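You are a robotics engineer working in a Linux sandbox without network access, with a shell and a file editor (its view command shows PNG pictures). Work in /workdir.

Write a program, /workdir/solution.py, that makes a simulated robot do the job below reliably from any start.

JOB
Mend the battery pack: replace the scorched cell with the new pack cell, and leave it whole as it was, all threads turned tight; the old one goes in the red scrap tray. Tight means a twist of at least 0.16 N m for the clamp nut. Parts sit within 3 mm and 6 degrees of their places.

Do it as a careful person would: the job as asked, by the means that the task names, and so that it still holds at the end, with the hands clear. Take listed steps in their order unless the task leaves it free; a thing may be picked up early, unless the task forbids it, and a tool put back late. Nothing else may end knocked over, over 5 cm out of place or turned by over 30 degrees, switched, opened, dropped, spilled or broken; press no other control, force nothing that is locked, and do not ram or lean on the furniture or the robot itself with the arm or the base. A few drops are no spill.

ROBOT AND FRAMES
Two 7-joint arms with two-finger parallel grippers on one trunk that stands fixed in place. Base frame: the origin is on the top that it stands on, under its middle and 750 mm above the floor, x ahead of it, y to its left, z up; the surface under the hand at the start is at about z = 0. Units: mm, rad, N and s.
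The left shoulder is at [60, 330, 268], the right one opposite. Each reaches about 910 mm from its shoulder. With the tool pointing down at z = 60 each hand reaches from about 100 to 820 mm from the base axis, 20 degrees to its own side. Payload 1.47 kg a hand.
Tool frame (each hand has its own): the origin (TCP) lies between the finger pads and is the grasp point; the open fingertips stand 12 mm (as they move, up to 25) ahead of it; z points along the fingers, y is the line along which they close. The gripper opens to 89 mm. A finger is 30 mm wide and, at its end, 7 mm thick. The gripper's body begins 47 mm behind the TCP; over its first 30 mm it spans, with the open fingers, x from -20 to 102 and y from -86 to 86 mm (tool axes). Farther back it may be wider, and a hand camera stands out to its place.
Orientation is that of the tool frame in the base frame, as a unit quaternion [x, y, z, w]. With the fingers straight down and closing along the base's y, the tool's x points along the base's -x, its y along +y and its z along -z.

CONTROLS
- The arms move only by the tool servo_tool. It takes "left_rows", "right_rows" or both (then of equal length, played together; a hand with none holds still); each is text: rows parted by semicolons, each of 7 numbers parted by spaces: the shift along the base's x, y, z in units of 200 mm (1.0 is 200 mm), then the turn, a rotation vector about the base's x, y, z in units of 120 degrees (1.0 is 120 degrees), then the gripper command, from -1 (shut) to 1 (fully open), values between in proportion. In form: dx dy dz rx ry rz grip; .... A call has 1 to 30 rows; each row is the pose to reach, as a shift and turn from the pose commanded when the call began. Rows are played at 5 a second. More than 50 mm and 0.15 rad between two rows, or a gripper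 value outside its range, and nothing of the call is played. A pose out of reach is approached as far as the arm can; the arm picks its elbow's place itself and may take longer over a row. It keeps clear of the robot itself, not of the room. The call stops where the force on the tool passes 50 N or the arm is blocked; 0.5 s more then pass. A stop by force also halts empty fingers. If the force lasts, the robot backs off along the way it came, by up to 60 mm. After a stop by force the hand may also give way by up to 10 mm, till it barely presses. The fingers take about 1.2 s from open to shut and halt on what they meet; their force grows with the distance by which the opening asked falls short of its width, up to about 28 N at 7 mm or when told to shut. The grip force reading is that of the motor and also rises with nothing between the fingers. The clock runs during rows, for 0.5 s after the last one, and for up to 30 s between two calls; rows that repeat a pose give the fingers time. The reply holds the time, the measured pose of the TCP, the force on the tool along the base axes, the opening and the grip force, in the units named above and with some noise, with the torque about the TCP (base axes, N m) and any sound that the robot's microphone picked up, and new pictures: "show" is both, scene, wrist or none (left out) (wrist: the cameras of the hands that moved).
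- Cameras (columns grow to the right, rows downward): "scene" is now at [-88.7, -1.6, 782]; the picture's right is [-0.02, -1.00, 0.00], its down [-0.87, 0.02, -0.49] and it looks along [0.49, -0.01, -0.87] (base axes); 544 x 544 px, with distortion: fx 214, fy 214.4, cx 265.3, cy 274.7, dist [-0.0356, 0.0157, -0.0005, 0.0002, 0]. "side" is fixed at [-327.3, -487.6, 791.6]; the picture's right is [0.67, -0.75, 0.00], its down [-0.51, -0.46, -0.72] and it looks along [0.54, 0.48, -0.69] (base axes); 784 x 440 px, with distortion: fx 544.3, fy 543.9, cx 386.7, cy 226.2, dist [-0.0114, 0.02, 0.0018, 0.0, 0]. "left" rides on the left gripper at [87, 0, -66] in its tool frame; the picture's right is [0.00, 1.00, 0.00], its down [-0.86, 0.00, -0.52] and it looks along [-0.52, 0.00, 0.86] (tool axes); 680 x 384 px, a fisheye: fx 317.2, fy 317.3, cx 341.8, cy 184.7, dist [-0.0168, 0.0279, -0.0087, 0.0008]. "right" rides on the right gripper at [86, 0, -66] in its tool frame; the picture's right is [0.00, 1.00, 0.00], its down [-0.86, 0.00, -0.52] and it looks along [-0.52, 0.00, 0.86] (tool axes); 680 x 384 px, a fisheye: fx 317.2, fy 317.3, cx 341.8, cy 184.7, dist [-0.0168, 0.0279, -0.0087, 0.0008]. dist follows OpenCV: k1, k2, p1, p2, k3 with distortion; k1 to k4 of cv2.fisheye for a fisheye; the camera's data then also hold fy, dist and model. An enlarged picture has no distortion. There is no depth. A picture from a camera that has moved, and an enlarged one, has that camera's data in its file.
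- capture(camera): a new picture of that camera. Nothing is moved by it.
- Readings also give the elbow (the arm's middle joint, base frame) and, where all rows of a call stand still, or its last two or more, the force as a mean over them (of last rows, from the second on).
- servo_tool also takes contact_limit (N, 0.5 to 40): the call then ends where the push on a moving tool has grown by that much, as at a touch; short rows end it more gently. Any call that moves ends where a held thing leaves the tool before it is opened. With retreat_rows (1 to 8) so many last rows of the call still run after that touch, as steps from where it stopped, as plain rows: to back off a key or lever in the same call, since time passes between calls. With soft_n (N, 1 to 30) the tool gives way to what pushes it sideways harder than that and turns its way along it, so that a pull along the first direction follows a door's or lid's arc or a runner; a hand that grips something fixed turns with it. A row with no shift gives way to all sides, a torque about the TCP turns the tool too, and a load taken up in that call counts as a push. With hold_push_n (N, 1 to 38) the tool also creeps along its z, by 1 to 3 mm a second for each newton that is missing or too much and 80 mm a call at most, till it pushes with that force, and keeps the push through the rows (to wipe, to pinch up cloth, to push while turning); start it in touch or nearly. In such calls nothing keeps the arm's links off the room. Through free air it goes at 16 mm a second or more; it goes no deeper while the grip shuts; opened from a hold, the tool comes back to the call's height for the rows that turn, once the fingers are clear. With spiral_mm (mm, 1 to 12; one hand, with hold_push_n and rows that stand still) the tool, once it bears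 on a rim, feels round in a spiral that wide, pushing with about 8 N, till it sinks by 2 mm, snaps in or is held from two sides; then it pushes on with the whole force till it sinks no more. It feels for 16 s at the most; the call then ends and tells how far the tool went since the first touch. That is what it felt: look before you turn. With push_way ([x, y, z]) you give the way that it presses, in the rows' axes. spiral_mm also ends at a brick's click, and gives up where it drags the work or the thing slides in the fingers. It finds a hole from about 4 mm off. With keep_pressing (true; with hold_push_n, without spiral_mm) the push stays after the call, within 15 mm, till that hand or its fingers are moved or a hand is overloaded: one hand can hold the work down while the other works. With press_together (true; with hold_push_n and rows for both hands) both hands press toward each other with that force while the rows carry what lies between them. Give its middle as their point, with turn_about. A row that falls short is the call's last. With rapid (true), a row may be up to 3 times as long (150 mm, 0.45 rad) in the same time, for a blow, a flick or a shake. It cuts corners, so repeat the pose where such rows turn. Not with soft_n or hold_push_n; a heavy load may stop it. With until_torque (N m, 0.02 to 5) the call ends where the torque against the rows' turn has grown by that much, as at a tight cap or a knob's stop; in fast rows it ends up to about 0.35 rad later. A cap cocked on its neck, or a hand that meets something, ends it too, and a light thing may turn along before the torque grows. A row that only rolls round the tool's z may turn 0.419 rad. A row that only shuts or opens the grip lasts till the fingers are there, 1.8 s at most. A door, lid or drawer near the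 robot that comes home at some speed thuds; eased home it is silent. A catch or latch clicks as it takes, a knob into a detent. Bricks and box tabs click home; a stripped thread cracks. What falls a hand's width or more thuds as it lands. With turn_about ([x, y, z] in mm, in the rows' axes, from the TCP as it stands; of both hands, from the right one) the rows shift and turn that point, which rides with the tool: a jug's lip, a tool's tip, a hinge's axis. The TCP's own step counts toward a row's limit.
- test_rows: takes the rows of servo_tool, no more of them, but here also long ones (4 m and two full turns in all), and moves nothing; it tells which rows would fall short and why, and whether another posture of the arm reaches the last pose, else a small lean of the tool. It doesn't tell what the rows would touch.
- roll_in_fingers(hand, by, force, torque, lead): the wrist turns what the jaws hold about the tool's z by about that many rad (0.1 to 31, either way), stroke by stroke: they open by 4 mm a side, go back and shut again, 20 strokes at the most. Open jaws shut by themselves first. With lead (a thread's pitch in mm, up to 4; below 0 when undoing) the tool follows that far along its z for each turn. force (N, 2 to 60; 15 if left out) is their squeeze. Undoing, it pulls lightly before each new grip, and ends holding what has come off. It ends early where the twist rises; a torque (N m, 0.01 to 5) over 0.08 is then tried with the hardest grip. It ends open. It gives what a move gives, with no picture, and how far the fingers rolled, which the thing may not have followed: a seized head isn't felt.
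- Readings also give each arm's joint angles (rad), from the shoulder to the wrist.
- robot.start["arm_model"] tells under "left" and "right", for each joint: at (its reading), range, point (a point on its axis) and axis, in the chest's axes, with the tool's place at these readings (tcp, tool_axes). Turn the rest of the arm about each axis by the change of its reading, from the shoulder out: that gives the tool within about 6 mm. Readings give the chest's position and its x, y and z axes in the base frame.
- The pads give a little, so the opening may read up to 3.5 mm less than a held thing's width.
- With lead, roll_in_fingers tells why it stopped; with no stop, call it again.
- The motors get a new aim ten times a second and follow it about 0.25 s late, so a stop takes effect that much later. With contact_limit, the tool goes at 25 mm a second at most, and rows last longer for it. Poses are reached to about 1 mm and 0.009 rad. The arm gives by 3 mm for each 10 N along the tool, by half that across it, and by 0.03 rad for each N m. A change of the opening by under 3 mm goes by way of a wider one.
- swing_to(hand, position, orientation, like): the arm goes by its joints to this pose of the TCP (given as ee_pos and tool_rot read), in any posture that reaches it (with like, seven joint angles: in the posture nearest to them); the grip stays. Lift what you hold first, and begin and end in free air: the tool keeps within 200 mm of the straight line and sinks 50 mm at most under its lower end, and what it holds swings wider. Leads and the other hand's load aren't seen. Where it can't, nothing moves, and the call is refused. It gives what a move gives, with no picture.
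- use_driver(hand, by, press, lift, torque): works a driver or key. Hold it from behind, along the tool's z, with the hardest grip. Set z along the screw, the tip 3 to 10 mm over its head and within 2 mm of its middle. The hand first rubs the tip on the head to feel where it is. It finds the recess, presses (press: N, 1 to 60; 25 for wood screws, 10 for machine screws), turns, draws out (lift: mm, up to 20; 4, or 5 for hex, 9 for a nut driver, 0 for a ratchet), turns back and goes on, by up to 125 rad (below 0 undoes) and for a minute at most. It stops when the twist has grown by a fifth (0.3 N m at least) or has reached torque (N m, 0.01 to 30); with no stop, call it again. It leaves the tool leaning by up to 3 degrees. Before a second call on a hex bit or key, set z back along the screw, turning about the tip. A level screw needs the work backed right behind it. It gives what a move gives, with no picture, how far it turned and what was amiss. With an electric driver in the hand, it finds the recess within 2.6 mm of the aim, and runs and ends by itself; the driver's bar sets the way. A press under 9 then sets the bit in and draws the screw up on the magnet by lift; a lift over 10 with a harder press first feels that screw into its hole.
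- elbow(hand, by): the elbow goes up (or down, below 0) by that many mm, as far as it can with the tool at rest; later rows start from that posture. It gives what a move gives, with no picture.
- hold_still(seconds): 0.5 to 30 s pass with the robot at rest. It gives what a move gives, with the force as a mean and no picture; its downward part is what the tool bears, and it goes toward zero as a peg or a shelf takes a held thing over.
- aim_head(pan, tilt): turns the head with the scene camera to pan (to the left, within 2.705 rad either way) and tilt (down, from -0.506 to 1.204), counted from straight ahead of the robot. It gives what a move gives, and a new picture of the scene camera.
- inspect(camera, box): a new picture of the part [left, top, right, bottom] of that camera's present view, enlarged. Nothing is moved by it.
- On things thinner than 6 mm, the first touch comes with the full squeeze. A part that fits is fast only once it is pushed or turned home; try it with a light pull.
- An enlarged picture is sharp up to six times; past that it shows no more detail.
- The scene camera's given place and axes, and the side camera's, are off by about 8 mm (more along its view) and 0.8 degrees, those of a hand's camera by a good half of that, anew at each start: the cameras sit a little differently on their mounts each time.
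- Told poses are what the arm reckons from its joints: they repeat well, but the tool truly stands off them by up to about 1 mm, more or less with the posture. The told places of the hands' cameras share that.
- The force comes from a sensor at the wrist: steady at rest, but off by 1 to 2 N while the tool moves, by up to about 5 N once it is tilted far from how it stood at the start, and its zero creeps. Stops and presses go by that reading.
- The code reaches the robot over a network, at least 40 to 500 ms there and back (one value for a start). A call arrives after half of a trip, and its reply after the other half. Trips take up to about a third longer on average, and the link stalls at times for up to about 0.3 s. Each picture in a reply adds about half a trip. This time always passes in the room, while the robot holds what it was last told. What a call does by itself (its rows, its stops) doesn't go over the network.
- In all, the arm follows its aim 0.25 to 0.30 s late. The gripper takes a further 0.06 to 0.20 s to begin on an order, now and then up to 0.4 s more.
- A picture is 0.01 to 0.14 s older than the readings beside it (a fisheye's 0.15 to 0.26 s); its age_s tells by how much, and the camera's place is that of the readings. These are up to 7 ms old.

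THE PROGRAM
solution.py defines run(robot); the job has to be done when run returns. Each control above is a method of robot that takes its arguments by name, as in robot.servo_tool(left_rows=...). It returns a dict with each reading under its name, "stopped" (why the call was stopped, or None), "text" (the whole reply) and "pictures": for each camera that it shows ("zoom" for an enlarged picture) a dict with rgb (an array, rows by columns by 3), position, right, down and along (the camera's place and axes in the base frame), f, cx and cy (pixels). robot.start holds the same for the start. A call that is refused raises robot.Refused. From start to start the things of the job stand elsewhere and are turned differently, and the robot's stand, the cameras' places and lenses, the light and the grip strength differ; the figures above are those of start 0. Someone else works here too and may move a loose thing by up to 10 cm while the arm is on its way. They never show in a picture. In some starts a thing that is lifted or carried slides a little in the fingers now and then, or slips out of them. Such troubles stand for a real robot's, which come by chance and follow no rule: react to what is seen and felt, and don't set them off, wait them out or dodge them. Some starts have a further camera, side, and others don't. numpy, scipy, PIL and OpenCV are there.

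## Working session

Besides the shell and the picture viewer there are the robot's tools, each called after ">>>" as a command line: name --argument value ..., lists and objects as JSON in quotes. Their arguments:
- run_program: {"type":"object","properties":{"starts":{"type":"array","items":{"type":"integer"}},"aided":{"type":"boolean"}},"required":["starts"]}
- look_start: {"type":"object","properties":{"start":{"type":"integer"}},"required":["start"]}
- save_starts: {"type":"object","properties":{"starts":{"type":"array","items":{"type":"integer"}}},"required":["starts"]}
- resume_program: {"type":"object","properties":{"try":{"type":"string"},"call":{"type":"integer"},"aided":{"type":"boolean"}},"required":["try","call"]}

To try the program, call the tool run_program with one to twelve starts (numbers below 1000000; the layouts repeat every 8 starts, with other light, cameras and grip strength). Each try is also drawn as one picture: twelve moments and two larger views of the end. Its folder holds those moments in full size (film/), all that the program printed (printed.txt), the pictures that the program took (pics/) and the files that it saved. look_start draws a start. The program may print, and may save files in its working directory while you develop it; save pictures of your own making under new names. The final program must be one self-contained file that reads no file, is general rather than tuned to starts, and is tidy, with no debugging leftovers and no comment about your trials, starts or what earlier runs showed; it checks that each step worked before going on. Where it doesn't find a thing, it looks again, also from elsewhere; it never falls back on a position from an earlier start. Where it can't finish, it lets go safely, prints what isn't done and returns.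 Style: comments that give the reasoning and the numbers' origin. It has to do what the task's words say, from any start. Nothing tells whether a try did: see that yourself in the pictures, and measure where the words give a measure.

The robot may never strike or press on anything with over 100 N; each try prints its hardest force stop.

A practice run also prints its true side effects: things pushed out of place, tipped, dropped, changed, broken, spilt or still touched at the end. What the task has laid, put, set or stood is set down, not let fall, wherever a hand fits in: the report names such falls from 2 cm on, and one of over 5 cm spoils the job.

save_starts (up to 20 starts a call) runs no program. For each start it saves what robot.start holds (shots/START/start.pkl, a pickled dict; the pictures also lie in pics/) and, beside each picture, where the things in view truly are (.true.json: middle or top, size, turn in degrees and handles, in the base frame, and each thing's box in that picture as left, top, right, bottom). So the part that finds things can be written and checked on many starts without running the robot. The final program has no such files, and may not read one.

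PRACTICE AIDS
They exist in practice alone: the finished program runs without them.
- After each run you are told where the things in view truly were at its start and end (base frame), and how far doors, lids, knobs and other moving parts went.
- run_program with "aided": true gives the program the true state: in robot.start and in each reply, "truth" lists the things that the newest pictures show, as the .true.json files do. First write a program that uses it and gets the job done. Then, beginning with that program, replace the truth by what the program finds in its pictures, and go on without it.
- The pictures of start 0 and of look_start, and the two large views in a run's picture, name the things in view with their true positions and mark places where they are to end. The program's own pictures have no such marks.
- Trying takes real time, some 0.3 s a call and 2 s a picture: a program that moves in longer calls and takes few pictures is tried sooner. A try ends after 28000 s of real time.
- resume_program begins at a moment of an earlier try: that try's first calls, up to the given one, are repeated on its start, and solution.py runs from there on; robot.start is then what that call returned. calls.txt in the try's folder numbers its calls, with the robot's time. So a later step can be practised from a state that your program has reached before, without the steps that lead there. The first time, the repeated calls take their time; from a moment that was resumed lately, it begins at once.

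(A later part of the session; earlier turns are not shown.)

```bash
cd /workdir && cat src/c_arm.py src/d_room.py
```

```text
# -------------------------------------------------------------------- moving

FINGERTIP = 25.0                        # nearly shut fingers end this far ahead of the TCP
FINGER_HALF = 15.0                      # half a finger's width
ROLL_RANGE = 168 * DEG                  # of the wrist, either way from the arm's bearing


class Stance(namedtuple('Stance', 'x y z heading lean opening')):
    """A pose of the hand, and the gap between its fingers.

    `heading` is where the camera stands out to. A `lean` below 0 tilts the wrist
    that way too, about the line along which the fingers close.
    """

    @property
    def point(self):
        return np.array(self[:3])

    def raised(self, by):
        return self._replace(z=self.z + by)


def attitude(stances):
    heading, lean = np.asarray(stances).T[3:5]
    return Rotation.from_euler('ZXY', np.transpose([heading, np.full_like(lean, np.pi), lean]))


# How a thing sits in the fingers: its place in the tool frame, its heading less
# the hand's, and the lean of the hand at which it is level.
Hold = namedtuple('Hold', 'offset twist lean')


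class Arm:
    def __init__(self, robot, side):
        self.robot, self.side = robot, side
        self.shoulder = np.array([60.0, 330.0 if side == 'left' else -330.0, 268.0])
        # Straight ahead of the shoulder and higher than all that stands on the table.
        self.rest = Stance(330.0, self.shoulder[1], 400.0, 0.0, 0.0, 60.0)
        self.fix = np.zeros(6)          # see View
        self.load = self.hold = None
        self.read(robot.start, 0.0)
        self.aim, self.aim_turn = self.stance, self.turn
        self.idle_force = 0.0

    def read(self, reply, heading):
        def reading(name):
            return reply.get(f'{self.side}_{name}')

        self.turn = Rotation.from_quat(reading('tool_rot'))
        x, y, z = self.turn.as_matrix().T
        heading += wrap(np.arctan2(y[0], -y[1]) - heading)
        self.stance = Stance(*reading('ee_pos'), heading, np.arctan2(x[2], -z[2]), reading('gripper_width'))
        self.force = (reading('mean force') or reading('force'))[2]
        self.twist = reading('torque')[2]

    def bearing(self, place):
        return np.arctan2(place[1] - self.shoulder[1], place[0] - self.shoulder[0])

    def easiest(self, heading, place, period=2 * np.pi):
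        """Of the headings that do the same, the one with the least roll of the wrist."""
        return self.bearing(place) + wrap(heading - self.bearing(place), period)

    def lift_to_reach(self, stances):
        """How much higher each stance has to be for the arm to take it.

        By the arm's model the wrist lies 247 mm behind the TCP and 76 mm off the
        tool's axis. The elbow lets it come 160 to 580 mm from the shoulder.
        """
        axis = attitude(stances).apply(UP)
        flange = stances[:, :3] - 247 * axis - self.shoulder
        outward = flange * [1, 1, 0]
        outward -= axis * np.sum(outward * axis, 1, keepdims=True)
        wrist = flange - 76 * outward / np.linalg.norm(outward, axis=1, keepdims=True)
        spare = 160 ** 2 - wrist[:, 0] ** 2 - wrist[:, 1] ** 2
        lift = np.where(spare > 0, np.sqrt(np.abs(spare)) - wrist[:, 2], -np.inf)
        overwound = np.abs(stances[:, 3] - self.bearing(stances.T)) > ROLL_RANGE
        return np.where(overwound | (np.linalg.norm(wrist, axis=1) > 580), 9999, lift)

    def body(self, stances):
        """Points on the underside of the hand and its load, for each stance."""
        gap = max(stances[:, 5].max(), self.load.shape.width if self.load else 0) / 2
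        # From the fingertips back: x from and to, y from and to (both ways), z.
        boxes = [(-15, 15, gap, gap + 9, FINGERTIP), (-15, 15, gap, gap + 13, 8), (-15, 15, gap, gap + 24, -21),
                 (-25, 25, 0, 52 + 0.8 * gap, -42), (73, 109, 0, 22, -67), (-55, 55, 0, 55, -85)]
        points = np.array([(x, side * y, z) for x0, x1, y0, y1, z in boxes for x in np.linspace(x0, x1, 3)
                           for y in np.linspace(y0, y1, 3) for side in (-1, 1)])
        if self.load:
            foot = self.load.shape.outline()[0][::3] - self.load.height * UP
            level = attitude(Stance(0, 0, 0, -self.hold.twist, self.hold.lean, 0))
            points = np.vstack([points, self.hold.offset + level.inv().apply(foot)])
        return stances[:, None, :3] + points @ attitude(stances).inv().as_matrix()

    def unwind(self):
        """Brings the arm to rest in a posture with the elbow up and the wrist mid-range."""
        self.move(self.aim._replace(z=max(self.aim.z, self.rest.z)), strict=False)
        self.read(self.robot.swing_to(hand=self.side, position=list(self.rest[:3]),
                                      orientation=attitude(self.rest).as_quat().tolist(),
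                                      like=[0, -0.8, 0, 2.3, 0, 1.5, 0]), 0.0)
        self.aim, self.aim_turn = self.stance._replace(opening=self.aim.opening), self.turn

    def move(self, *ways, step=35, pause=0, strict=True, **options):
        """Goes straight from stance to stance. Tells whether a limit in `options` ended it."""
        rows, last = [], np.array(self.aim)
        for way in map(np.array, ways):
            shift, turn = np.linalg.norm((way - last)[:3]), np.hypot(*(way - last)[3:5])
            # A row may turn by 0.15 rad, or by 0.419 if it only rolls the hand.
            rolls = bool(rows) and shift < 1 and way[4] == last[4] == 0
            count = int(max(shift / step, turn / (0.4 if rolls else 0.13))) + 1
            rows += [Stance(*row[:5], 0 if self.load else way[5]) for row in np.linspace(last, way, count + 1)[1:]]
            last = way
        rows += rows[-1:] * pause
        for first in range(0, len(rows), 30):
            stopped, miss = self.play(rows[first:first + 30], options)
            if stopped and options:
                return True
            if stopped or (miss > 8 and strict):
                raise Misfit(f'the {self.side} arm did not get where it was sent')
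        return False

    def play(self, rows, options):
        def numbers(row):
            turn = (attitude(row) * self.aim_turn.inv()).as_rotvec()
            if abs(turn[2] - (row.heading - self.aim.heading)) > np.pi:
                turn *= 1 - 2 * np.pi / np.linalg.norm(turn)
            return [*(row.point - self.aim.point) / 200, *turn / (120 * DEG), np.clip(row.opening / 44.5 - 1, -1, 1)]

        text = ';'.join(' '.join(f'{value:.5f}' for value in numbers(row)) for row in rows)
        reply = self.robot.servo_tool(**{f'{self.side}_rows': text}, **options)
        end = rows[-1]
        self.read(reply, (rows[0].heading + end.heading) / 2 if reply['stopped'] else end.heading)
        # A turn counts by what it does to the end of a plate.
        miss = max(np.linalg.norm(self.stance.point - end.point), 75 * (self.turn * attitude(end).inv()).magnitude())
        self.aim, self.aim_turn = end, attitude(end)
        if reply['stopped'] or miss > 2.5:
            self.forget_aim()
        if self.load and self.stance.opening < self.load.shape.width - 6:
            self.load.pose, lost, self.load = self.load_pose(), self.load, None
            raise Slipped(f'the {lost.name} slipped out of the fingers')
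        return reply['stopped'], miss

    def forget_aim(self):
        """Rows count from the robot's aim; after a stop that is where the hand stands."""
        self.aim, self.aim_turn = self.stance._replace(opening=self.aim.opening), self.turn

    def settle(self, stance):
        """Takes a stance in free air as exactly as the arm can, and notes the force's zero."""
        self.move(stance, pause=2)
        if np.linalg.norm(self.stance.point - stance.point) > 0.6:
            self.forget_aim()
            self.move(stance, pause=2)
        self.idle_force = self.force

    def feel(self, stance, force=3, step=3):
        """Goes slowly towards a stance; tells whether the hand met something."""
        return self.move(stance, step=step, contact_limit=force)

    def set_opening(self, opening):
        self.move(self.aim._replace(opening=opening))

    def grasp(self, thing):
        self.set_opening(0)
        # The pads give by up to 3.5 mm.
        if not -4 < self.stance.opening - thing.shape.width < 3:
            raise Misfit(f'the fingers did not close on the {thing.name}')
        self.load, thing.in_pack = thing, False
        self.note_hold(thing.pose)

    def release(self):
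        thing, self.load.pose, self.load = self.load, self.load_pose(), None
        self.set_opening(thing.shape.width + 8)

    def note_hold(self, pose):
        twist = 0.0 if self.load.round else wrap(pose[3] - self.stance.heading, np.pi)
        self.hold = Hold(self.turn.inv().apply(pose[:3] - self.stance.point), twist, self.aim.lean + pose[4])

    def load_pose(self):
        return np.array([*self.stance.point + self.turn.apply(self.hold.offset),
                         self.stance.heading + self.hold.twist, self.hold.lean - self.aim.lean, 0])

    def stance_for(self, pose):
        """The stance that brings the load, level, to this pose."""
        stance = Stance(0, 0, 0, self.easiest(pose[3] - self.hold.twist, pose), self.hold.lean, 0)
        return Stance(*pose[:3] - attitude(stance).apply(self.hold.offset), *stance[3:])

    def look(self):
        return View(self.robot.capture(camera=self.side)['pictures'][self.side], self.fix)

    def zoom(self, view, thing, pose):
        """An enlarged view of the thing, if it is small in the wide one."""
        ring = 1.1 * thing.shape.outline()[0] + 12 * thing.shape.outline()[1]
        pixels = view.project(turn_of(pose).apply(np.vstack([ring, ring - thing.height * UP])) + pose[:3])
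        size = max(np.ptp(pixels, axis=0).max(), 120)
        if size > 250:
            return view
        corner = np.clip((pixels.min(0) + pixels.max(0) - size) / 2, 0, np.array(view.rgb.shape[1::-1]) - size)
        reply = self.robot.inspect(camera=self.side, box=[int(v) for v in (*corner, *corner + size)])
        return View(reply['pictures']['zoom'], self.fix, view.white)


# ------------------------------------------------------------- keeping clear

CLUTTER = 120.0                         # height allowed for things that the program does not know


class Room:
    """What stands on the table, as a height over each place."""

    def __init__(self, arms, things):
        self.things = things
        # The robot's own parts as (shape, pose): the camera mast's foot, bracket
        # and pole, and the arms' columns.
        self.blocks = [(disc(104), (0, 0, 70, 0)), (Shape(130, 54, 5), (8, 0, 110, 0)), (disc(40), (-25, 0, 800, 0)),
                       *((disc(126), (*arm.shoulder[:2], 340, 0)) for arm in arms)]
        self.drawing = None             # place of the drawing on the leaflet
        self.surveys = {}               # a wide view of the table from each arm

    def height(self, points, margin, ignore=None):
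        x, y = points[..., 0], points[..., 1]
        # The leaflet faces the robot. It is 420 wide and 193 deep, and its face
        # rises by 2 in 1 to 265. Its foot's middle is 26 nearer than the drawing
        # and 100 to the left of it.
        depth, aside = x - (self.drawing[0] - 26) + margin, y - (self.drawing[1] + 100)
        height = np.clip(2 * depth, 0, 265) * ((np.abs(aside) < 210 + margin) & (depth < 193 + 2 * margin))
        known = [(t.shape, t.pose) for t in self.things if t.pose is not None and t is not ignore]
        for shape, pose in self.blocks + known:
            (c, s, _), u, v = towards(pose[3]), x - pose[0], y - pose[1]
            height = np.maximum(height, pose[2] * (shape.distance(c * u + s * v, c * v - s * u) < margin))
        return height

    def bare(self, points):
        """Whether the table under these points was empty in the survey of their side."""
        def seen(view):
            pixels = view.project(points * [1, 1, 0]).reshape(-1, points.shape[-2], 2)
            return view.read(view.mask('table'), pixels).reshape(points.shape[:-1]) > 0.5

        return np.where(points[..., 1] > 0, seen(self.surveys['left']), seen(self.surveys['right']))

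    def lift(self, arm, stances, margin, ignore=None):
        """How much higher each stance has to be, to be in reach and clear of all that is known."""
        stances = np.array(stances, float).reshape(-1, 6)
        body = arm.body(stances)
        overlap = self.height(body, margin, ignore or arm.load) - body[..., 2]
        return np.maximum(overlap.max(1), arm.lift_to_reach(stances))

    def risk(self, arm, stances):
        """How deep the camera, which stands out farthest, dips into where unknown things may be."""
        stances = np.array(stances, float)
        housing = np.array([(x, y, -67) for x in (75, 100, 125) for y in (-36, -18, 0, 18, 36)])
        points = stances[:, None, :3] + housing @ attitude(stances).inv().as_matrix()
        return (np.maximum(CLUTTER + 10 - points[..., 2], 0) * ~self.bare(points)).mean(1)

    def route(self, arm, goal):
        """The stances of a low way to the goal, straight or with one bend."""
        start, end = np.array(arm.aim), np.array(goal)
        middle, far = (start + end) / 2, apart(start, end) > 40
        bends = [middle]
        if far:
            bends += [np.r_[middle[:2] + (dx, dy), middle[2:]]
                      for dx in range(-120, 121, 30) for dy in range(-120, 121, 60)]
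        options = []
        for bend in bends:
            way = np.vstack([np.linspace(start, bend, 10), np.linspace(bend, end, 10)])
            way[:, 2] = 0
            z = self.lift(arm, way, 12 if far else 3).max() + 8
            if far:
                z = max(z, CLUTTER + 8 - arm.body(way)[..., 2].min())
            z = max(z, min(start[2], end[2]))
            options.append((z + 0.1 * (apart(start, bend) + apart(bend, end)), z, bend))
        _, z, bend = min(options, key=lambda option: option[0])
        if z > 450:
            raise Misfit(f'there is no way for the {arm.side} hand')
        return [Stance(*s[:2], max(s[2], z), *s[3:]) for s in (start, bend, end)] + [goal]

    def parking_place(self, arm):
        """A pose for the load on empty table, where the upright hand can take it again."""
        thing, shape = arm.load, arm.load.shape
        places = [arm.shoulder + (dx, dy, 0) for dx in range(150, 460, 12) for dy in range(-300, 301, 12)]
        places.sort(key=lambda place: apart(place, arm.shoulder))
        for margin in (28, 20, 14):
            u, v = np.meshgrid(np.linspace(-1, 1, 15) * (shape.length / 2 + 12),
                               np.linspace(-1, 1, 7) * (shape.width / 2 + margin))
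            for place in places:
                for heading in np.sign(arm.shoulder[1]) * np.array([-90, 0]) * DEG:
                    pose = np.array([*place[:2], thing.height, heading, 0, 0])
                    ground = pose[:3] + np.outer(u, towards(heading)) + np.outer(v, towards(heading + np.pi / 2))
                    if not self.bare(ground).all() or self.height(ground, 5, thing).any():
                        continue
                    upright = Stance(*place[:2], FINGERTIP + 8, heading, 0, shape.width + 16)
                    if self.lift(arm, [upright, arm.stance_for(pose).raised(8)], margin - 12).max() <= 0:
                        return pose
        raise Stuck(f'there is no free place for the {thing.name}')
```

```bash
cd /workdir && cat src/e_job.py; cat dbg.py; cat lg.sh dev.sh build.sh rep.py
```

```text
# ------------------------------------------------------------------- the job

ATTEMPTS = 5
STROKE = 200 * DEG                      # as far as the wrist turns a nut without the camera nearing the mast
TIGHT = 0.25                            # N m: the 0.16 asked for, and the 0.08 by which the reading wavers


def grip_stance(thing, heading, lean, depth, play):
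    """The stance in which the fingers' lowest corner reaches `depth` down the thing's sides."""
    drop = FINGERTIP * np.cos(lean) + FINGER_HALF * abs(np.sin(lean))
    corner = FINGER_HALF * np.cos(lean) - FINGERTIP * abs(np.sin(lean))
    # Leaning fingers hold near that corner, but 7 mm within their edge.
    place = thing.pose[:3] - np.sign(lean) * max(7 - corner, 0) * towards(heading)
    return Stance(*place + (drop - depth) * UP, heading, lean, thing.shape.width + play)


class Job:
    def __init__(self, robot):
        self.robot = robot
        self.arms = [Arm(robot, 'left'), Arm(robot, 'right')]
        self.arm = self.arms[0]         # one arm works at a time, the other is at rest
        self.spacer, self.plates, self.tray = make_spacer(), make_plates(), make_tray()
        self.nuts = [make_nut('left nut', POST), make_nut('right nut', -POST)]
        self.old_cell, self.new_cell = make_scorched_cell(), make_new_cell()
        self.room = Room(self.arms, [*make_frame(), self.spacer, *self.plates, *self.nuts,
                                     self.old_cell, self.new_cell, self.tray])
        self.tight_top = {}             # the height of each nut as it was found, by touch

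    def steps(self):
        """All there is to do, in its order, as (words, action, arguments)."""
        return [('finding the pack', self.get_ready),
                *((f'looking round with the {arm.side} hand', self.survey, arm) for arm in self.arms),
                ('finding the new cell and the red tray', self.find_the_rest),
                *((f'taking off the {t.name}', self.take_off, t) for t in self.nuts + self.plates[::-1]),
                ('finding the scorched cell', self.find_scorched_cell),
                ('putting the scorched cell in the red tray', self.scrap, self.old_cell),
                *((f'fitting the {t.name}', self.install, t) for t in [self.new_cell] + self.plates),
                *((f'screwing on the {t.name}', self.screw_on, t) for t in self.nuts[::-1]),
                ('tightening the nuts', self.tighten)]

    def persist(self, action, *arguments):
        """Does a step, and does it over where it has not worked."""
        for attempt in range(ATTEMPTS):
            try:
                if attempt:
                    self.back_off()
                return action(*arguments)
            except (Slipped, Misfit) as trouble:
                print(f'{trouble}')
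        raise Stuck(f'it did not work in {ATTEMPTS} attempts')

    def back_off(self):
        """Frees the hand: what it holds is parked, anything else is let go."""
        arm = self.arm
        if not arm.load:
            arm.set_opening(min(arm.stance.opening + 8, 60))
        arm.move(arm.aim.raised(60), step=8, strict=False)
        if arm.load:
            self.park()

    def travel(self, goal):
        self.arm.move(*self.room.route(self.arm, goal), pause=1)

    def use(self, arm):
        """Changes arms. Each reckons places a little differently, so it looks at the pack for itself."""
        if arm is not self.arm:
            self.travel(self.arm.rest)
            self.arm = arm
            self.see_pack()

    def nearest_arm(self, place):
        return min(self.arms, key=lambda arm: apart(arm.shoulder, place))

    # Finding things

    def get_ready(self):
        for arm in self.arms:
            arm.unwind()
        self.find_pack_and_leaflet()

    def survey(self, arm):
        self.arm = arm
        self.calibrate()
        # The hand's camera looks back at the fingers; leaning lets it see ahead.
        self.travel(arm.rest._replace(lean=20 * DEG, opening=88))
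        self.room.surveys[arm.side] = view = arm.look()
        for thing in (self.tray, self.new_cell):
            if thing.pose is None:
                self.sight(thing, view, arm.rest, 240)
        self.travel(arm.rest)

    def find_the_rest(self):
        """Nothing is taken apart before all that the job needs has been seen."""
        for thing in (self.tray, self.new_cell):
            if thing.pose is None:
                self.locate(thing)

    def find_pack_and_leaflet(self):
        """By the head's camera, to within some 20 mm."""
        lid, drawing = self.plates[-1], make_drawing()
        for pan, tilt in ((0, 1.2), (0, 0.95), (0.5, 1.1), (-0.5, 1.1)):
            view = View(self.robot.aim_head(pan=pan, tilt=tilt)['pictures']['scene'])
            for pose in rough_poses(view, lid, (250, 0), lid.seat, 250):
                # The true lid has a nut on either end.
                ends = [at(pose[:3] + nut.station * towards(pose[3]), nut.seat - 3) for nut in self.nuts]
                blue = [at(pose[:3] + x * towards(pose[3]), lid.seat) for x in (-35, 0, 35)]
                if min(view.share('blue', p, 8) for p in blue) < 0.6 or max(view.share('blue', p, 6) for p in ends) > 0.6:
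                    continue
                for place in rough_poses(view, drawing, (250, 0), drawing.height, 250):
                    if apart(place, pose) > 90:
                        self.place_pack([*pose[:3], np.pi / 2 + wrap(pose[3] - np.pi / 2, np.pi)])
                        self.room.drawing = place[:2]
                        return
        raise Stuck('the pack and its leaflet are not to be seen')

    def calibrate(self):
        """Finds how the hand's camera sits on its mount, from six views of the closed pack.

        As told, it is some 5 mm and 0.5 degrees off; the holes allow 1 mm.
        """
        arm, lid = self.arm, self.plates[-1]
        rims, views, poses, before = self.rims_of(lid), [], [], lid.pose
        for shift, z, turn in ((0, 310, 0), (0, 195, 0), (45, 195, 80), (-45, 195, 80), (0, 195, 150), (0, 310, 150)):
            heading = arm.easiest(lid.pose[3], lid.pose, np.pi)
            place = lid.pose[:3] + shift * towards(heading)
            self.travel(Stance(*at(place, z), heading - np.sign(heading) * turn * DEG, 0, 70))
            view, spread = arm.look(), (10, 10, 10, 0.1, 0, 0)
            guesses = [pose for error in (-8, 8) for pose in rough_poses(view, lid, lid.pose, lid.seat + error, 110, 2)
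                       if apart(pose, self.room.drawing) > 70]
            pose, _ = best_fit(view, rims, guesses + [lid.pose], spread)
            views.append(arm.zoom(view, lid, pose))
            pose, quality = fit_pose(views[-1], rims, pose, spread)
            if quality < 0.35:
                raise Misfit('the lid is not clearly seen')
            pose[3] = lid.pose[3] + wrap(pose[3] - lid.pose[3], np.pi)
            poses.append(pose)
            self.place_pack(pose)
        pose, arm.fix, quality = mounting(views, poses, Outline(rims), lid.seat)
        if quality < 0.35:
            arm.fix = np.zeros(6)
            raise Misfit('the views of the pack do not agree')
        self.place_pack(pose)
        # What the head's camera got wrong about the pack, it got wrong about the leaflet too.
        if apart(pose, before) < 35:
            self.room.drawing = self.room.drawing + (pose - before)[:2]

    def seat_of(self, thing):
        pack = self.spacer.pose
        return np.array([*at(pack[:3] + thing.station * towards(pack[3]), thing.seat), pack[3], 0, 0])

    def place_pack(self, pose):
        self.spacer.pose = np.array(pose)
        for thing in self.room.things:
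            if thing.in_pack:
                thing.pose = self.seat_of(thing)

    def top_layer(self):
        return [layer for layer in [self.spacer] + self.plates if layer.in_pack][-1]

    def rims_of(self, thing):
        """The nuts hide the ends of the lid, and stand in for them."""
        nuts = [nut for nut in self.nuts if nut.in_pack and thing is self.plates[-1]]
        return [*thing.rims, *(NUT_RIM._replace(x=nut.station, z=NUT_RIM.z + nut.height) for nut in nuts)]

    def see_pack(self):
        """Looks where the pack is now (it is loose), and that its top layer lies as it should."""
        layer = self.top_layer()
        view = self.locate(layer)
        self.place_pack(layer.pose)
        return view

    def levels(self, thing, place):
        """The heights at which the top of a thing can be at that place."""
        if thing.in_pack:
            return [thing.seat]
        if thing is self.new_cell:
            return [thing.height, thing.height + TRAY_FLOOR]
        return [thing.height + TRAY_FLOOR * (thing is not self.tray and self.tray.covers(place))]

    def sight(self, thing, view, centre, span):
        """Looks for a thing in a view, and notes its pose if it is there."""
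        rims, last = self.rims_of(thing), thing.pose
        turning = 0 if thing.round else 0.1
        blots = rough_poses(view, thing, centre, thing.seat if thing.in_pack else thing.height, span)
        for blot in sorted(blots, key=lambda blot: apart(blot, centre)) + [last] * (last is not None):
            if not thing.in_pack and self.is_taken(blot, thing):
                continue
            close = self.arm.zoom(view, thing, blot)
            guesses = [blot] + rough_poses(close, thing, blot, blot[2], 10, 1)
            if last is not None and apart(last, blot) < 25:
                guesses.append(last * [1, 1, 1, 1, 0, 0])
            pose, quality = best_fit(close, rims, guesses, (5, 5, 5, turning, 0, 0))
            level = min(self.levels(thing, pose), key=lambda z: abs(z - pose[2]))
            if abs(level - pose[2]) < 0.035 * (close.origin[2] - level):
                # The line of sight is surer than the distance along it.
                pose[:3] += (pose[:3] - close.origin) * (level - pose[2]) / (pose[2] - close.origin[2])
                pose, quality = fit_pose(close, rims, pose, (5, 5, 0, turning, 0, 0), reaches=(2, 1.5))
            elif thing.in_pack or pose[2] < level:
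                continue
            if quality > 0.35:
                if last is not None:
                    pose[3] = last[3] + wrap(pose[3] - last[3], np.pi)
                thing.pose = pose
                return True
        return False

    def is_taken(self, pose, thing):
        """Whether what shows there is something else: a print on the leaflet, the robot, its twin."""
        return self.room.height(pose[None, :3], -3, thing)[0] > pose[2] - 3

    def above(self, thing, height):
        """The stance from which to look down on a thing: along it, if it is a plate."""
        arm, place = self.arm, thing.pose
        if thing.round or thing is self.tray:
            headings = arm.aim.heading + np.arange(0, 360, 30) * DEG
        else:
            headings = place[3] + np.array([0, np.pi])
        headings = arm.easiest(headings, place)
        opening = 0 if arm.load else min(thing.shape.width + 20, 56)
        stances = [Stance(*place[:3] + height * UP, heading, 0, opening) for heading in headings]
        lifts = np.maximum(self.room.lift(arm, stances, 12) + 8, 0)
        best = np.argmin(lifts + 10 * np.abs(headings - arm.aim.heading) + 8 * np.abs(headings - arm.bearing(place)))
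        return stances[best].raised(lifts[best])

    def lookouts(self, thing):
        """Brings the hand to one place after another from which the thing may show."""
        if thing.pose is not None:
            if not thing.in_pack:
                self.use(self.nearest_arm(thing.pose))
            for height, span in ((90, 110), (250, 220)):
                self.travel(self.above(thing, height))
                yield thing.pose, span

    def locate(self, thing):
        """Finds a thing, and returns a view of it from straight above."""
        for centre, span in self.lookouts(thing):
            for _ in range(3):
                view = self.arm.look()
                if not self.sight(thing, view, centre, span):
                    break
                stance, aim = self.above(thing, 90), self.arm.aim
                if np.linalg.norm(stance.point - aim.point) < 12 and abs(stance.heading - aim.heading) < 0.15:
                    return view
                self.travel(stance)
                centre, span = thing.pose, 110
        raise Stuck(f'the {thing.name} is nowhere to be seen')

    def find_scorched_cell(self):
        """It is the one without a white cap."""
        view, cell = self.see_pack(), self.old_cell
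        caps = []
        for cell.station in CELL_STATIONS:
            caps.append(view.paleness(self.seat_of(cell)[:3], 5))
        darkest, second = np.argsort(caps)[:2]
        if caps[darkest] > 0.6 * caps[second]:
            raise Misfit('no cell looks scorched')
        cell.station = self.new_cell.station = CELL_STATIONS[darkest]
        cell.pose = self.seat_of(cell)

    # Taking things up and putting them down

    def plan_grip(self, thing):
        """The arm and stance that take a loose thing with the least lean and the most room."""
        options = []
        for arm in self.arms:
            turns = np.arange(0, 360, 15) * DEG if thing.round else [0]
            grips = np.array([grip_stance(thing, arm.easiest(thing.pose[3] + turn, thing.pose), lean * DEG,
                                          min(thing.height - 1.3, 15), 14)
                              for turn in turns for lean in (0, -10, -20, -30, -40, 15, 30)])
            cost = (1000 * np.maximum(self.room.lift(arm, grips, 3, thing), 0) + 5 * self.room.risk(arm, grips)
                    + 100 * np.abs(grips[:, 4]) + 5 * np.abs(grips[:, 3] - arm.aim.heading)
                    + 0.2 * apart(arm.shoulder, thing.pose))
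            options.append((cost.min(), arm, Stance(*grips[cost.argmin()])))
        cost, arm, grip = min(options, key=lambda option: option[0])
        if cost > 2000:
            raise Stuck(f'no hand gets at the {thing.name}')
        return arm, grip

    def pick_up(self, thing):
        self.locate(thing)
        arm, grip = self.plan_grip(thing)
        self.use(arm)
        planned = thing.pose
        self.travel(grip.raised(35))
        if not self.sight(thing, arm.look(), planned, 60) or apart(thing.pose, planned) > 6:
            raise Misfit(f'the {thing.name} has been moved')
        turn = 0 if thing.round else thing.pose[3] - planned[3]
        self.take(thing, Stance(*grip.point + (thing.pose - planned)[:3], grip.heading + turn, *grip[4:]), 35)

    def reach_down(self, grip):
        self.travel(grip.raised(25))
        self.arm.settle(grip.raised(25))
        if self.arm.feel(grip, 4) and self.arm.stance.z > grip.z + 2:
            raise Misfit('the fingers met something on their way down')

    def take(self, thing, grip, lift):
        self.reach_down(grip)
        self.arm.grasp(thing)
        self.arm.move(self.arm.aim.raised(lift), step=8, pause=1)

    def measure_hold(self):
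< truncated lines 302-305 >
...      view = arm.zoom(arm.look(), thing, expected)
        slides = [(0, 0)] + [(x, z) for x in (-6, 0, 6) for z in (0, 6) if x or z]
        guesses = [expected + [*arm.turn.apply([x, 0, z]), 0, 0, 0] for x, z in slides]
        spread = np.array([5, 5, 5, 0 if thing.round else 0.02, 0 if thing in self.nuts else 0.1, 0])
        pose, quality = best_fit(view, thing.rims, guesses, spread)
        # A tilt as small as the error of the fit is none.
        if abs(pose[4] - expected[4]) < 2 * DEG:
            pose[4], spread[4] = expected[4], 0
            pose, quality = fit_pose(view, thing.rims, pose, spread)
        if quality > 0.4:
            arm.note_hold(pose)
        return quality > 0.4

    def set_down(self, pose):
        arm, thing = self.arm, self.arm.load
        self.travel(arm.stance_for(pose).raised(35))
        self.measure_hold()
        goal = arm.stance_for(pose)
        arm.move(goal.raised(25))
        if not arm.feel(goal.raised(-7), 2.5, step=2) or arm.stance.z > goal.z + 5:
            self.room.blocks.append((disc(30), pose))
            raise Misfit(f'the {thing.name} did not come to stand where it should')
        arm.release()
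        arm.move(arm.aim.raised(30), step=10)

    def park(self):
        self.set_down(self.room.parking_place(self.arm))

    # Opening the pack

    def take_off(self, thing):
        if thing.in_pack:
            # The parts are parked on the side where the scorched cell has to go.
            self.use(self.nearest_arm(self.tray.pose))
            self.see_pack()
            if thing in self.nuts:
                self.unscrew(thing)
            else:
                heading = self.arm.easiest(thing.pose[3], thing.pose, np.pi)
                grip = grip_stance(thing, heading, 0, thing.height - 1, 8)
                self.take(thing, grip, POST_TOP + 12 + thing.height - thing.seat)
            self.park()
        self.locate(thing)

    def scrap(self, cell):
        self.use(self.nearest_arm(self.tray.pose))
        if cell.in_pack:
            self.see_pack()
            # The spacer leaves 11 mm of the cell free. The lean lets the hand work near its own shoulder.
            heading = self.arm.easiest(cell.pose[3], cell.pose, np.pi)
            self.take(cell, grip_stance(cell, heading, -20 * DEG, 9.5, 8), 75)
        else:
            self.pick_up(cell)
        self.locate(self.tray)
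        arm, tray = self.arm, self.tray.pose
        spots = [tray[:3] + turn_of(tray).apply([x, y, 0]) for x in (0, -15, 15, -30, 30) for y in (0, -12, 12)]
        poses = [np.array([*at(spot, TRAY_FLOOR + cell.height), arm.bearing(spot), 0, 0]) for spot in spots]
        lifts = self.room.lift(arm, [arm.stance_for(pose) for pose in poses], 8)
        self.set_down(poses[np.maximum(lifts, self.tray.height).argmin()])

    # Closing the pack

    def install(self, thing):
        if not thing.in_pack:
            self.pick_up(thing)
            self.insert(thing)
        self.see_pack()

    def bring_over(self, thing, heading, foot):
        """Holds the load exactly over its seat, with its foot at that height. Returns the stance in the seat."""
        arm, seat = self.arm, self.seat_of(thing)
        seat[3] = heading
        lift = foot + thing.height - thing.seat
        self.travel(arm.stance_for(seat).raised(lift + 10))
        if not self.measure_hold():
            raise Misfit(f'the {thing.name} does not show clearly in the fingers')
        arm.settle(arm.stance_for(seat).raised(lift))
        return arm.stance_for(seat)

    def insert(self, thing):
        arm, pack = self.arm, self.spacer.pose
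        goal = self.bring_over(thing, arm.easiest(pack[3], pack, np.pi), 85 if thing.round else POST_TOP + 6)
        # A cell is let go just before the fingers would meet the spacer.
        short = max(SPACER_TOP + 2 - self.finger_height(goal), -3)
        for force in (5, 7, 9):
            if not arm.feel(goal.raised(short), force, step=2) or arm.stance.z < goal.z + max(short, 0) + 2.5:
                break
            arm.move(arm.aim, pause=3, strict=False, hold_push_n=force + 1, push_way=[0, 0, -1])
        else:
            raise Misfit(f'the {thing.name} does not go in')
        arm.release()
        thing.in_pack, thing.pose = True, self.seat_of(thing)
        arm.move(arm.aim.raised(30), step=10)
        if thing.round and self.touch(thing) > thing.seat + 2:
            raise Stuck(f'the {thing.name} stands too high')

    @staticmethod
    def finger_height(stance):
        return stance.z - FINGERTIP * np.cos(stance.lean) - FINGER_HALF * abs(np.sin(stance.lean))

    def touch(self, thing):
        """The height of a part's top in the pack, felt with the shut fingers."""
        arm, seat = self.arm, self.seat_of(thing)
        stance = Stance(*seat[:3] + FINGERTIP * UP, arm.easiest(seat[3], seat, np.pi), 0, 0)
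        self.travel(stance.raised(18)._replace(opening=arm.aim.opening))
        arm.set_opening(0)
        arm.settle(stance.raised(13))
        if not arm.feel(stance.raised(-5), 3, step=1):
            raise Misfit(f'the {thing.name} is not in its place')
        top = arm.stance.z - FINGERTIP
        arm.move(stance.raised(18))
        return top

    # The nuts

    def at_nut(self, nut, top, side):
        """The open hand round the head of a nut, wound to one side of its stroke."""
        seat = self.seat_of(nut)
        heading = self.arm.bearing(seat) / 3 + side * STROKE / 2
        return Stance(*at(seat, top + FINGERTIP - 13), heading, 0, nut.shape.width + 8)

    def stroke(self, nut, angle, **options):
        """Takes a new grip and turns the nut by `angle` (above 0 undoes it), following the thread."""
        arm = self.arm
        start = self.at_nut(nut, 0, -np.sign(angle))._replace(z=arm.aim.z)
        shut = start._replace(opening=0)
        end = shut._replace(heading=start.heading + angle).raised(angle / (2 * np.pi) * PITCH)
        ways = [start._replace(heading=arm.aim.heading), start, shut]
        if options:
            arm.move(*ways)
            ways = [shut]
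        return arm.move(*ways, end, **options)

    def thread_holds(self):
        """Tries the gripped nut with a light pull: 2 mm make 6 N if it does not come along."""
        arm, stance = self.arm, self.arm.aim
        arm.move(stance.raised(2), step=1, pause=3)
        pull = arm.idle_force - arm.force
        arm.move(stance)
        return pull > 1.2

    def let_go_of(self, nut):
        self.arm.set_opening(nut.shape.width + 8)
        self.arm.move(self.arm.aim.raised(25), step=10)

    def unscrew(self, nut):
        arm = self.arm
        top = self.touch(nut)
        self.tight_top.setdefault(nut, top)
        grip = self.at_nut(nut, top, -1)
        self.reach_down(grip)
        # The thread holds for about six turns; the post's tip has none.
        for count in range(1, 22):
            self.stroke(nut, STROKE)
            risen = top - self.tight_top[nut] + count * STROKE / (2 * np.pi) * PITCH
            if risen > 6.5 and not self.thread_holds():
                break
        else:
            raise Misfit(f'the {nut.name} does not come off')
        nut.pose[2] = top + arm.stance.z - grip.z
        arm.grasp(nut)
        arm.move(arm.aim.raised(20), step=4)

    def start_thread(self, nut):
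        arm = self.arm
        goal = self.bring_over(nut, self.at_nut(nut, 0, 1).heading, POST_TOP + 5)
        if not arm.feel(goal.raised(2), 3, step=1):
            raise Misfit(f'the {nut.name} missed its post')
        start = goal._replace(z=arm.stance.z - 1)
        arm.move(start, start._replace(heading=start.heading - STROKE).raised(-0.6))
        arm.load = None
        for _ in range(2):
            self.stroke(nut, -STROKE)
        if not self.thread_holds():
            arm.load = nut
            raise Misfit(f'the {nut.name} has not caught its thread')
        nut.in_pack, nut.pose = True, self.seat_of(nut)
        self.let_go_of(nut)

    def screw_on(self, nut):
        """Leaves the nut 1 mm short: drawn down alone, it would lever up the lid's other end."""
        if not nut.in_pack:
            self.pick_up(nut)
            self.start_thread(nut)
        for _ in range(3):
            top = self.touch(nut)
            angle = (top - self.tight_top[nut] - 0.7) / PITCH * 2 * np.pi
            if angle < np.pi:
                self.see_pack()
                return
            self.reach_down(self.at_nut(nut, top, 1))
            count = int(angle / STROKE) + 1
            for _ in range(count):
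                self.stroke(nut, -angle / count)
            self.let_go_of(nut)
        raise Misfit(f'the {nut.name} does not go down its thread')

    def tighten(self):
        # The first nut is tried again once the second bears on the lid as well.
        for nut in self.nuts + self.nuts[:1]:
            self.see_pack()
            self.reach_down(self.at_nut(nut, self.tight_top[nut], 1))
            self.draw_tight(nut)
            self.let_go_of(nut)
        for nut in self.nuts:
            if abs(self.touch(nut) - self.tight_top[nut]) > 2:
                raise Stuck(f'the {nut.name} is tight, but not at the height that it had')
        self.see_pack()

    def draw_tight(self, nut):
        """The twist rises by about 0.03 N m with each step of 0.12 rad once the nut bears."""
        arm = self.arm
        for _ in range(6):
            self.stroke(nut, -0.01)
            start, readings = arm.aim, [0.0]
            while start.heading - arm.aim.heading < STROKE - 0.3:
                step = 0.12 if max(readings[-3:]) > 0.12 else 0.3
                arm.move(arm.aim._replace(heading=arm.aim.heading - step).raised(-step / (2 * np.pi) * PITCH))
                readings.append(arm.twist)
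                if np.mean(readings[-2:]) >= TIGHT:
                    return
        raise Misfit(f'the {nut.name} does not get tight')

    def finish(self):
        """Leaves the hands empty and clear of the work."""
        try:
            self.back_off()
        except (Slipped, Misfit, Stuck):
            if self.arm.load:
                self.arm.feel(self.arm.aim._replace(z=FINGERTIP))
                self.arm.release()
        self.travel(self.arm.rest)


def run(robot):
    job = Job(robot)
    steps = job.steps()
    try:
        while steps:
            job.persist(*steps[0][1:])
            print('Done:', steps.pop(0)[0])
    except (Stuck, robot.Refused) as reason:
        print(f'Giving up: {reason}')
        print('Not done:', '; '.join(step[0] for step in steps))
    try:
        job.finish()
    except (Slipped, Misfit, robot.Refused) as reason:
        print(f'Not done: taking the hand back to its rest ({reason})')


# ---- development log (not part of the program)
import time as _time, sys as _sys, pickle as _pickle
np.set_printoptions(precision=1,suppress=True,linewidth=220)
_LOG=open('log.txt','w');_N=[0,0.0];_TRUTH={}
def _log(*a): _LOG.write(' '.join(' '.join(str(x).split()) for x in (_N[0],'t%.0f'%_N[1],*a))+'\n');_LOG.flush()
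_print=print
def print(*a): _log('##',*a);(a[0]=='Done:' and 'tighten' not in a[1]) or _print(_N[0],*[x if 'Traceback' in x or 'File' in x else x[:110] for x in a])
def _p(p): return np.r_[p[:3],np.array(p[3:5])/DEG]
class _Robot:
    def __init__(s,r): s.r=r;s.start=r.start;s.Refused=r.Refused
    def __getattr__(s,k):
        def f(**kw):
            r=getattr(s.r,k)(**kw);_N[0]+=1;_N[1]=r.get('time',_N[1])
            if r.get('truth'): _TRUTH['t']=r['truth']
            side=kw.get('hand') or ('left' if 'left_rows' in kw else 'right' if 'right_rows' in kw else None)
            st=[];fr=_sys._getframe(1)
            while fr and fr.f_code.co_name not in('persist','run'): st.append(fr.f_code.co_name);fr=fr.f_back
            st='/'.join(x for x in st[::-1] if x not in('play','move'))
            if side: _log(st,side[0],np.array(r[side+'_ee_pos']),'f',np.array(r.get(side+'_mean force') or r[side+'_force']),'tq',r[side+'_torque'][2],'w',r[side+'_gripper_width'],'q',np.array(r[side+'_joint angles']),(r['stopped'] or '')[:110],[l for l in r['text'].split('\n') if not l.startswith(('left','right','chest','head','time','stopped'))] or '')
            else: _log(st,k)
            return r
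        return f
_NAMES={'lid':'pack lid','bus bar':'copper bus bar','left nut':'clamp nut','right nut':'clamp nut','new cell':'pack cell','spacer':'cell spacer','red tray':'red scrap tray'}
def _err(thing,pose):
    ts=[t for t in _TRUTH.get('t',[]) if t['name']==_NAMES.get(thing.name,thing.name)]
    if not ts: return ''
    c=lambda t:np.array([*t.get('centre',t.get('top'))[:2],t.get('foot_top_z',[0,26])[1]])
    t=min(ts,key=lambda t:np.linalg.norm(c(t)-pose[:3]));return 'ERR %s %.1f tilt %s'%(pose[:3]-c(t),0 if thing.round else wrap(pose[3]-t['yaw']*DEG,np.pi)/DEG,t.get('tilt'))
_Q=[]
def _wrap(owner,name,after):
    old=owner[name] if isinstance(owner,dict) else getattr(owner,name)
    def new(*a,**k):
        r=old(*a,**k);after(r,*a);return r
    owner.__setitem__(name,new) if isinstance(owner,dict) else setattr(owner,name,new)
def _qs():
    s=' '.join('%.2f'%q for q in _Q[-8:]);_Q.clear();return s
_wrap(globals(),'fit_pose',lambda r,*a:_Q.append(r[1]))
_wrap(globals(),'mounting',lambda r,*a:_log('  MOUNT',_p(r[0]),r[1][:3]/DEG,r[1][3:],'q %.2f'%r[2],_qs(),'FIX',r[1].round(5).tolist()))
_wrap(Job,'sight',lambda r,s,t,*a:_log('  SIGHT',t.name,r and _p(t.pose),_qs(),r and _err(t,t.pose)))
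_wrap(Job,'measure_hold',lambda r,s:_log('  HOLD',s.arm.load.name,s.arm.hold.offset,np.array(s.arm.hold[1:])/DEG,_qs(),_err(s.arm.load,s.arm.load_pose())))
_wrap(Job,'touch',lambda r,s,t:_log('  TOUCH',t.name,'%.1f'%r))
_wrap(Job,'calibrate',lambda r,s:_log('  LEAFLET',s.room.drawing+[70.5,100]))
_wrap(Room,'route',lambda r,*a:apart(r[0],r[-1])>40 and _log('  ROUTE',*[_p(x).round() for x in r[:3]]))
_run=run
def run(robot):
    try: _run(_Robot(robot))
    except Exception:
        import traceback;print(traceback.format_exc()[-1500:])
# lg.sh dir [from] [to] : condensed log
awk -v a=${2:-0} -v b=${3:-9999} '$1>=a && $1<=b' $1/log.txt | sed 's/ q \[[^]]*\]//; s/: the force on the tool changed.*/ touch/; s/new\///g' | grep -v "capture$\|inspect$" | cut -c1-200
cd /workdir; bash build.sh; cat sol.py dbg.py > solution.py; python3 -m pyflakes sol.py 2>/dev/null; python3 -c "import sol"
cd /workdir; cat src/*.py > ${1:-sol.py}
import glob
def rep(a,b):
    hits=[f for f in glob.glob('/workdir/src/*.py') if a in open(f).read()]
    assert len(hits)==1,(hits,a)
    s=open(hits[0]).read();assert s.count(a)==1,(s.count(a),a)
    open(hits[0],'w').write(s.replace(a,b))
def func(name,new):
    """replace a def (method or function) by name"""
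    import re
    for f in glob.glob('/workdir/src/*.py'):
        s=open(f).read();m=re.search(r'^( *)def %s\(.*\n(?:\1 +.*\n|\n(?=\1 +\S))*'%name,s,re.M)
        if m: open(f,'w').write(s[:m.start()]+(new.strip('\n')+'\n' if new else '')+s[m.end()+(not new):]);return
    assert 0,name
```

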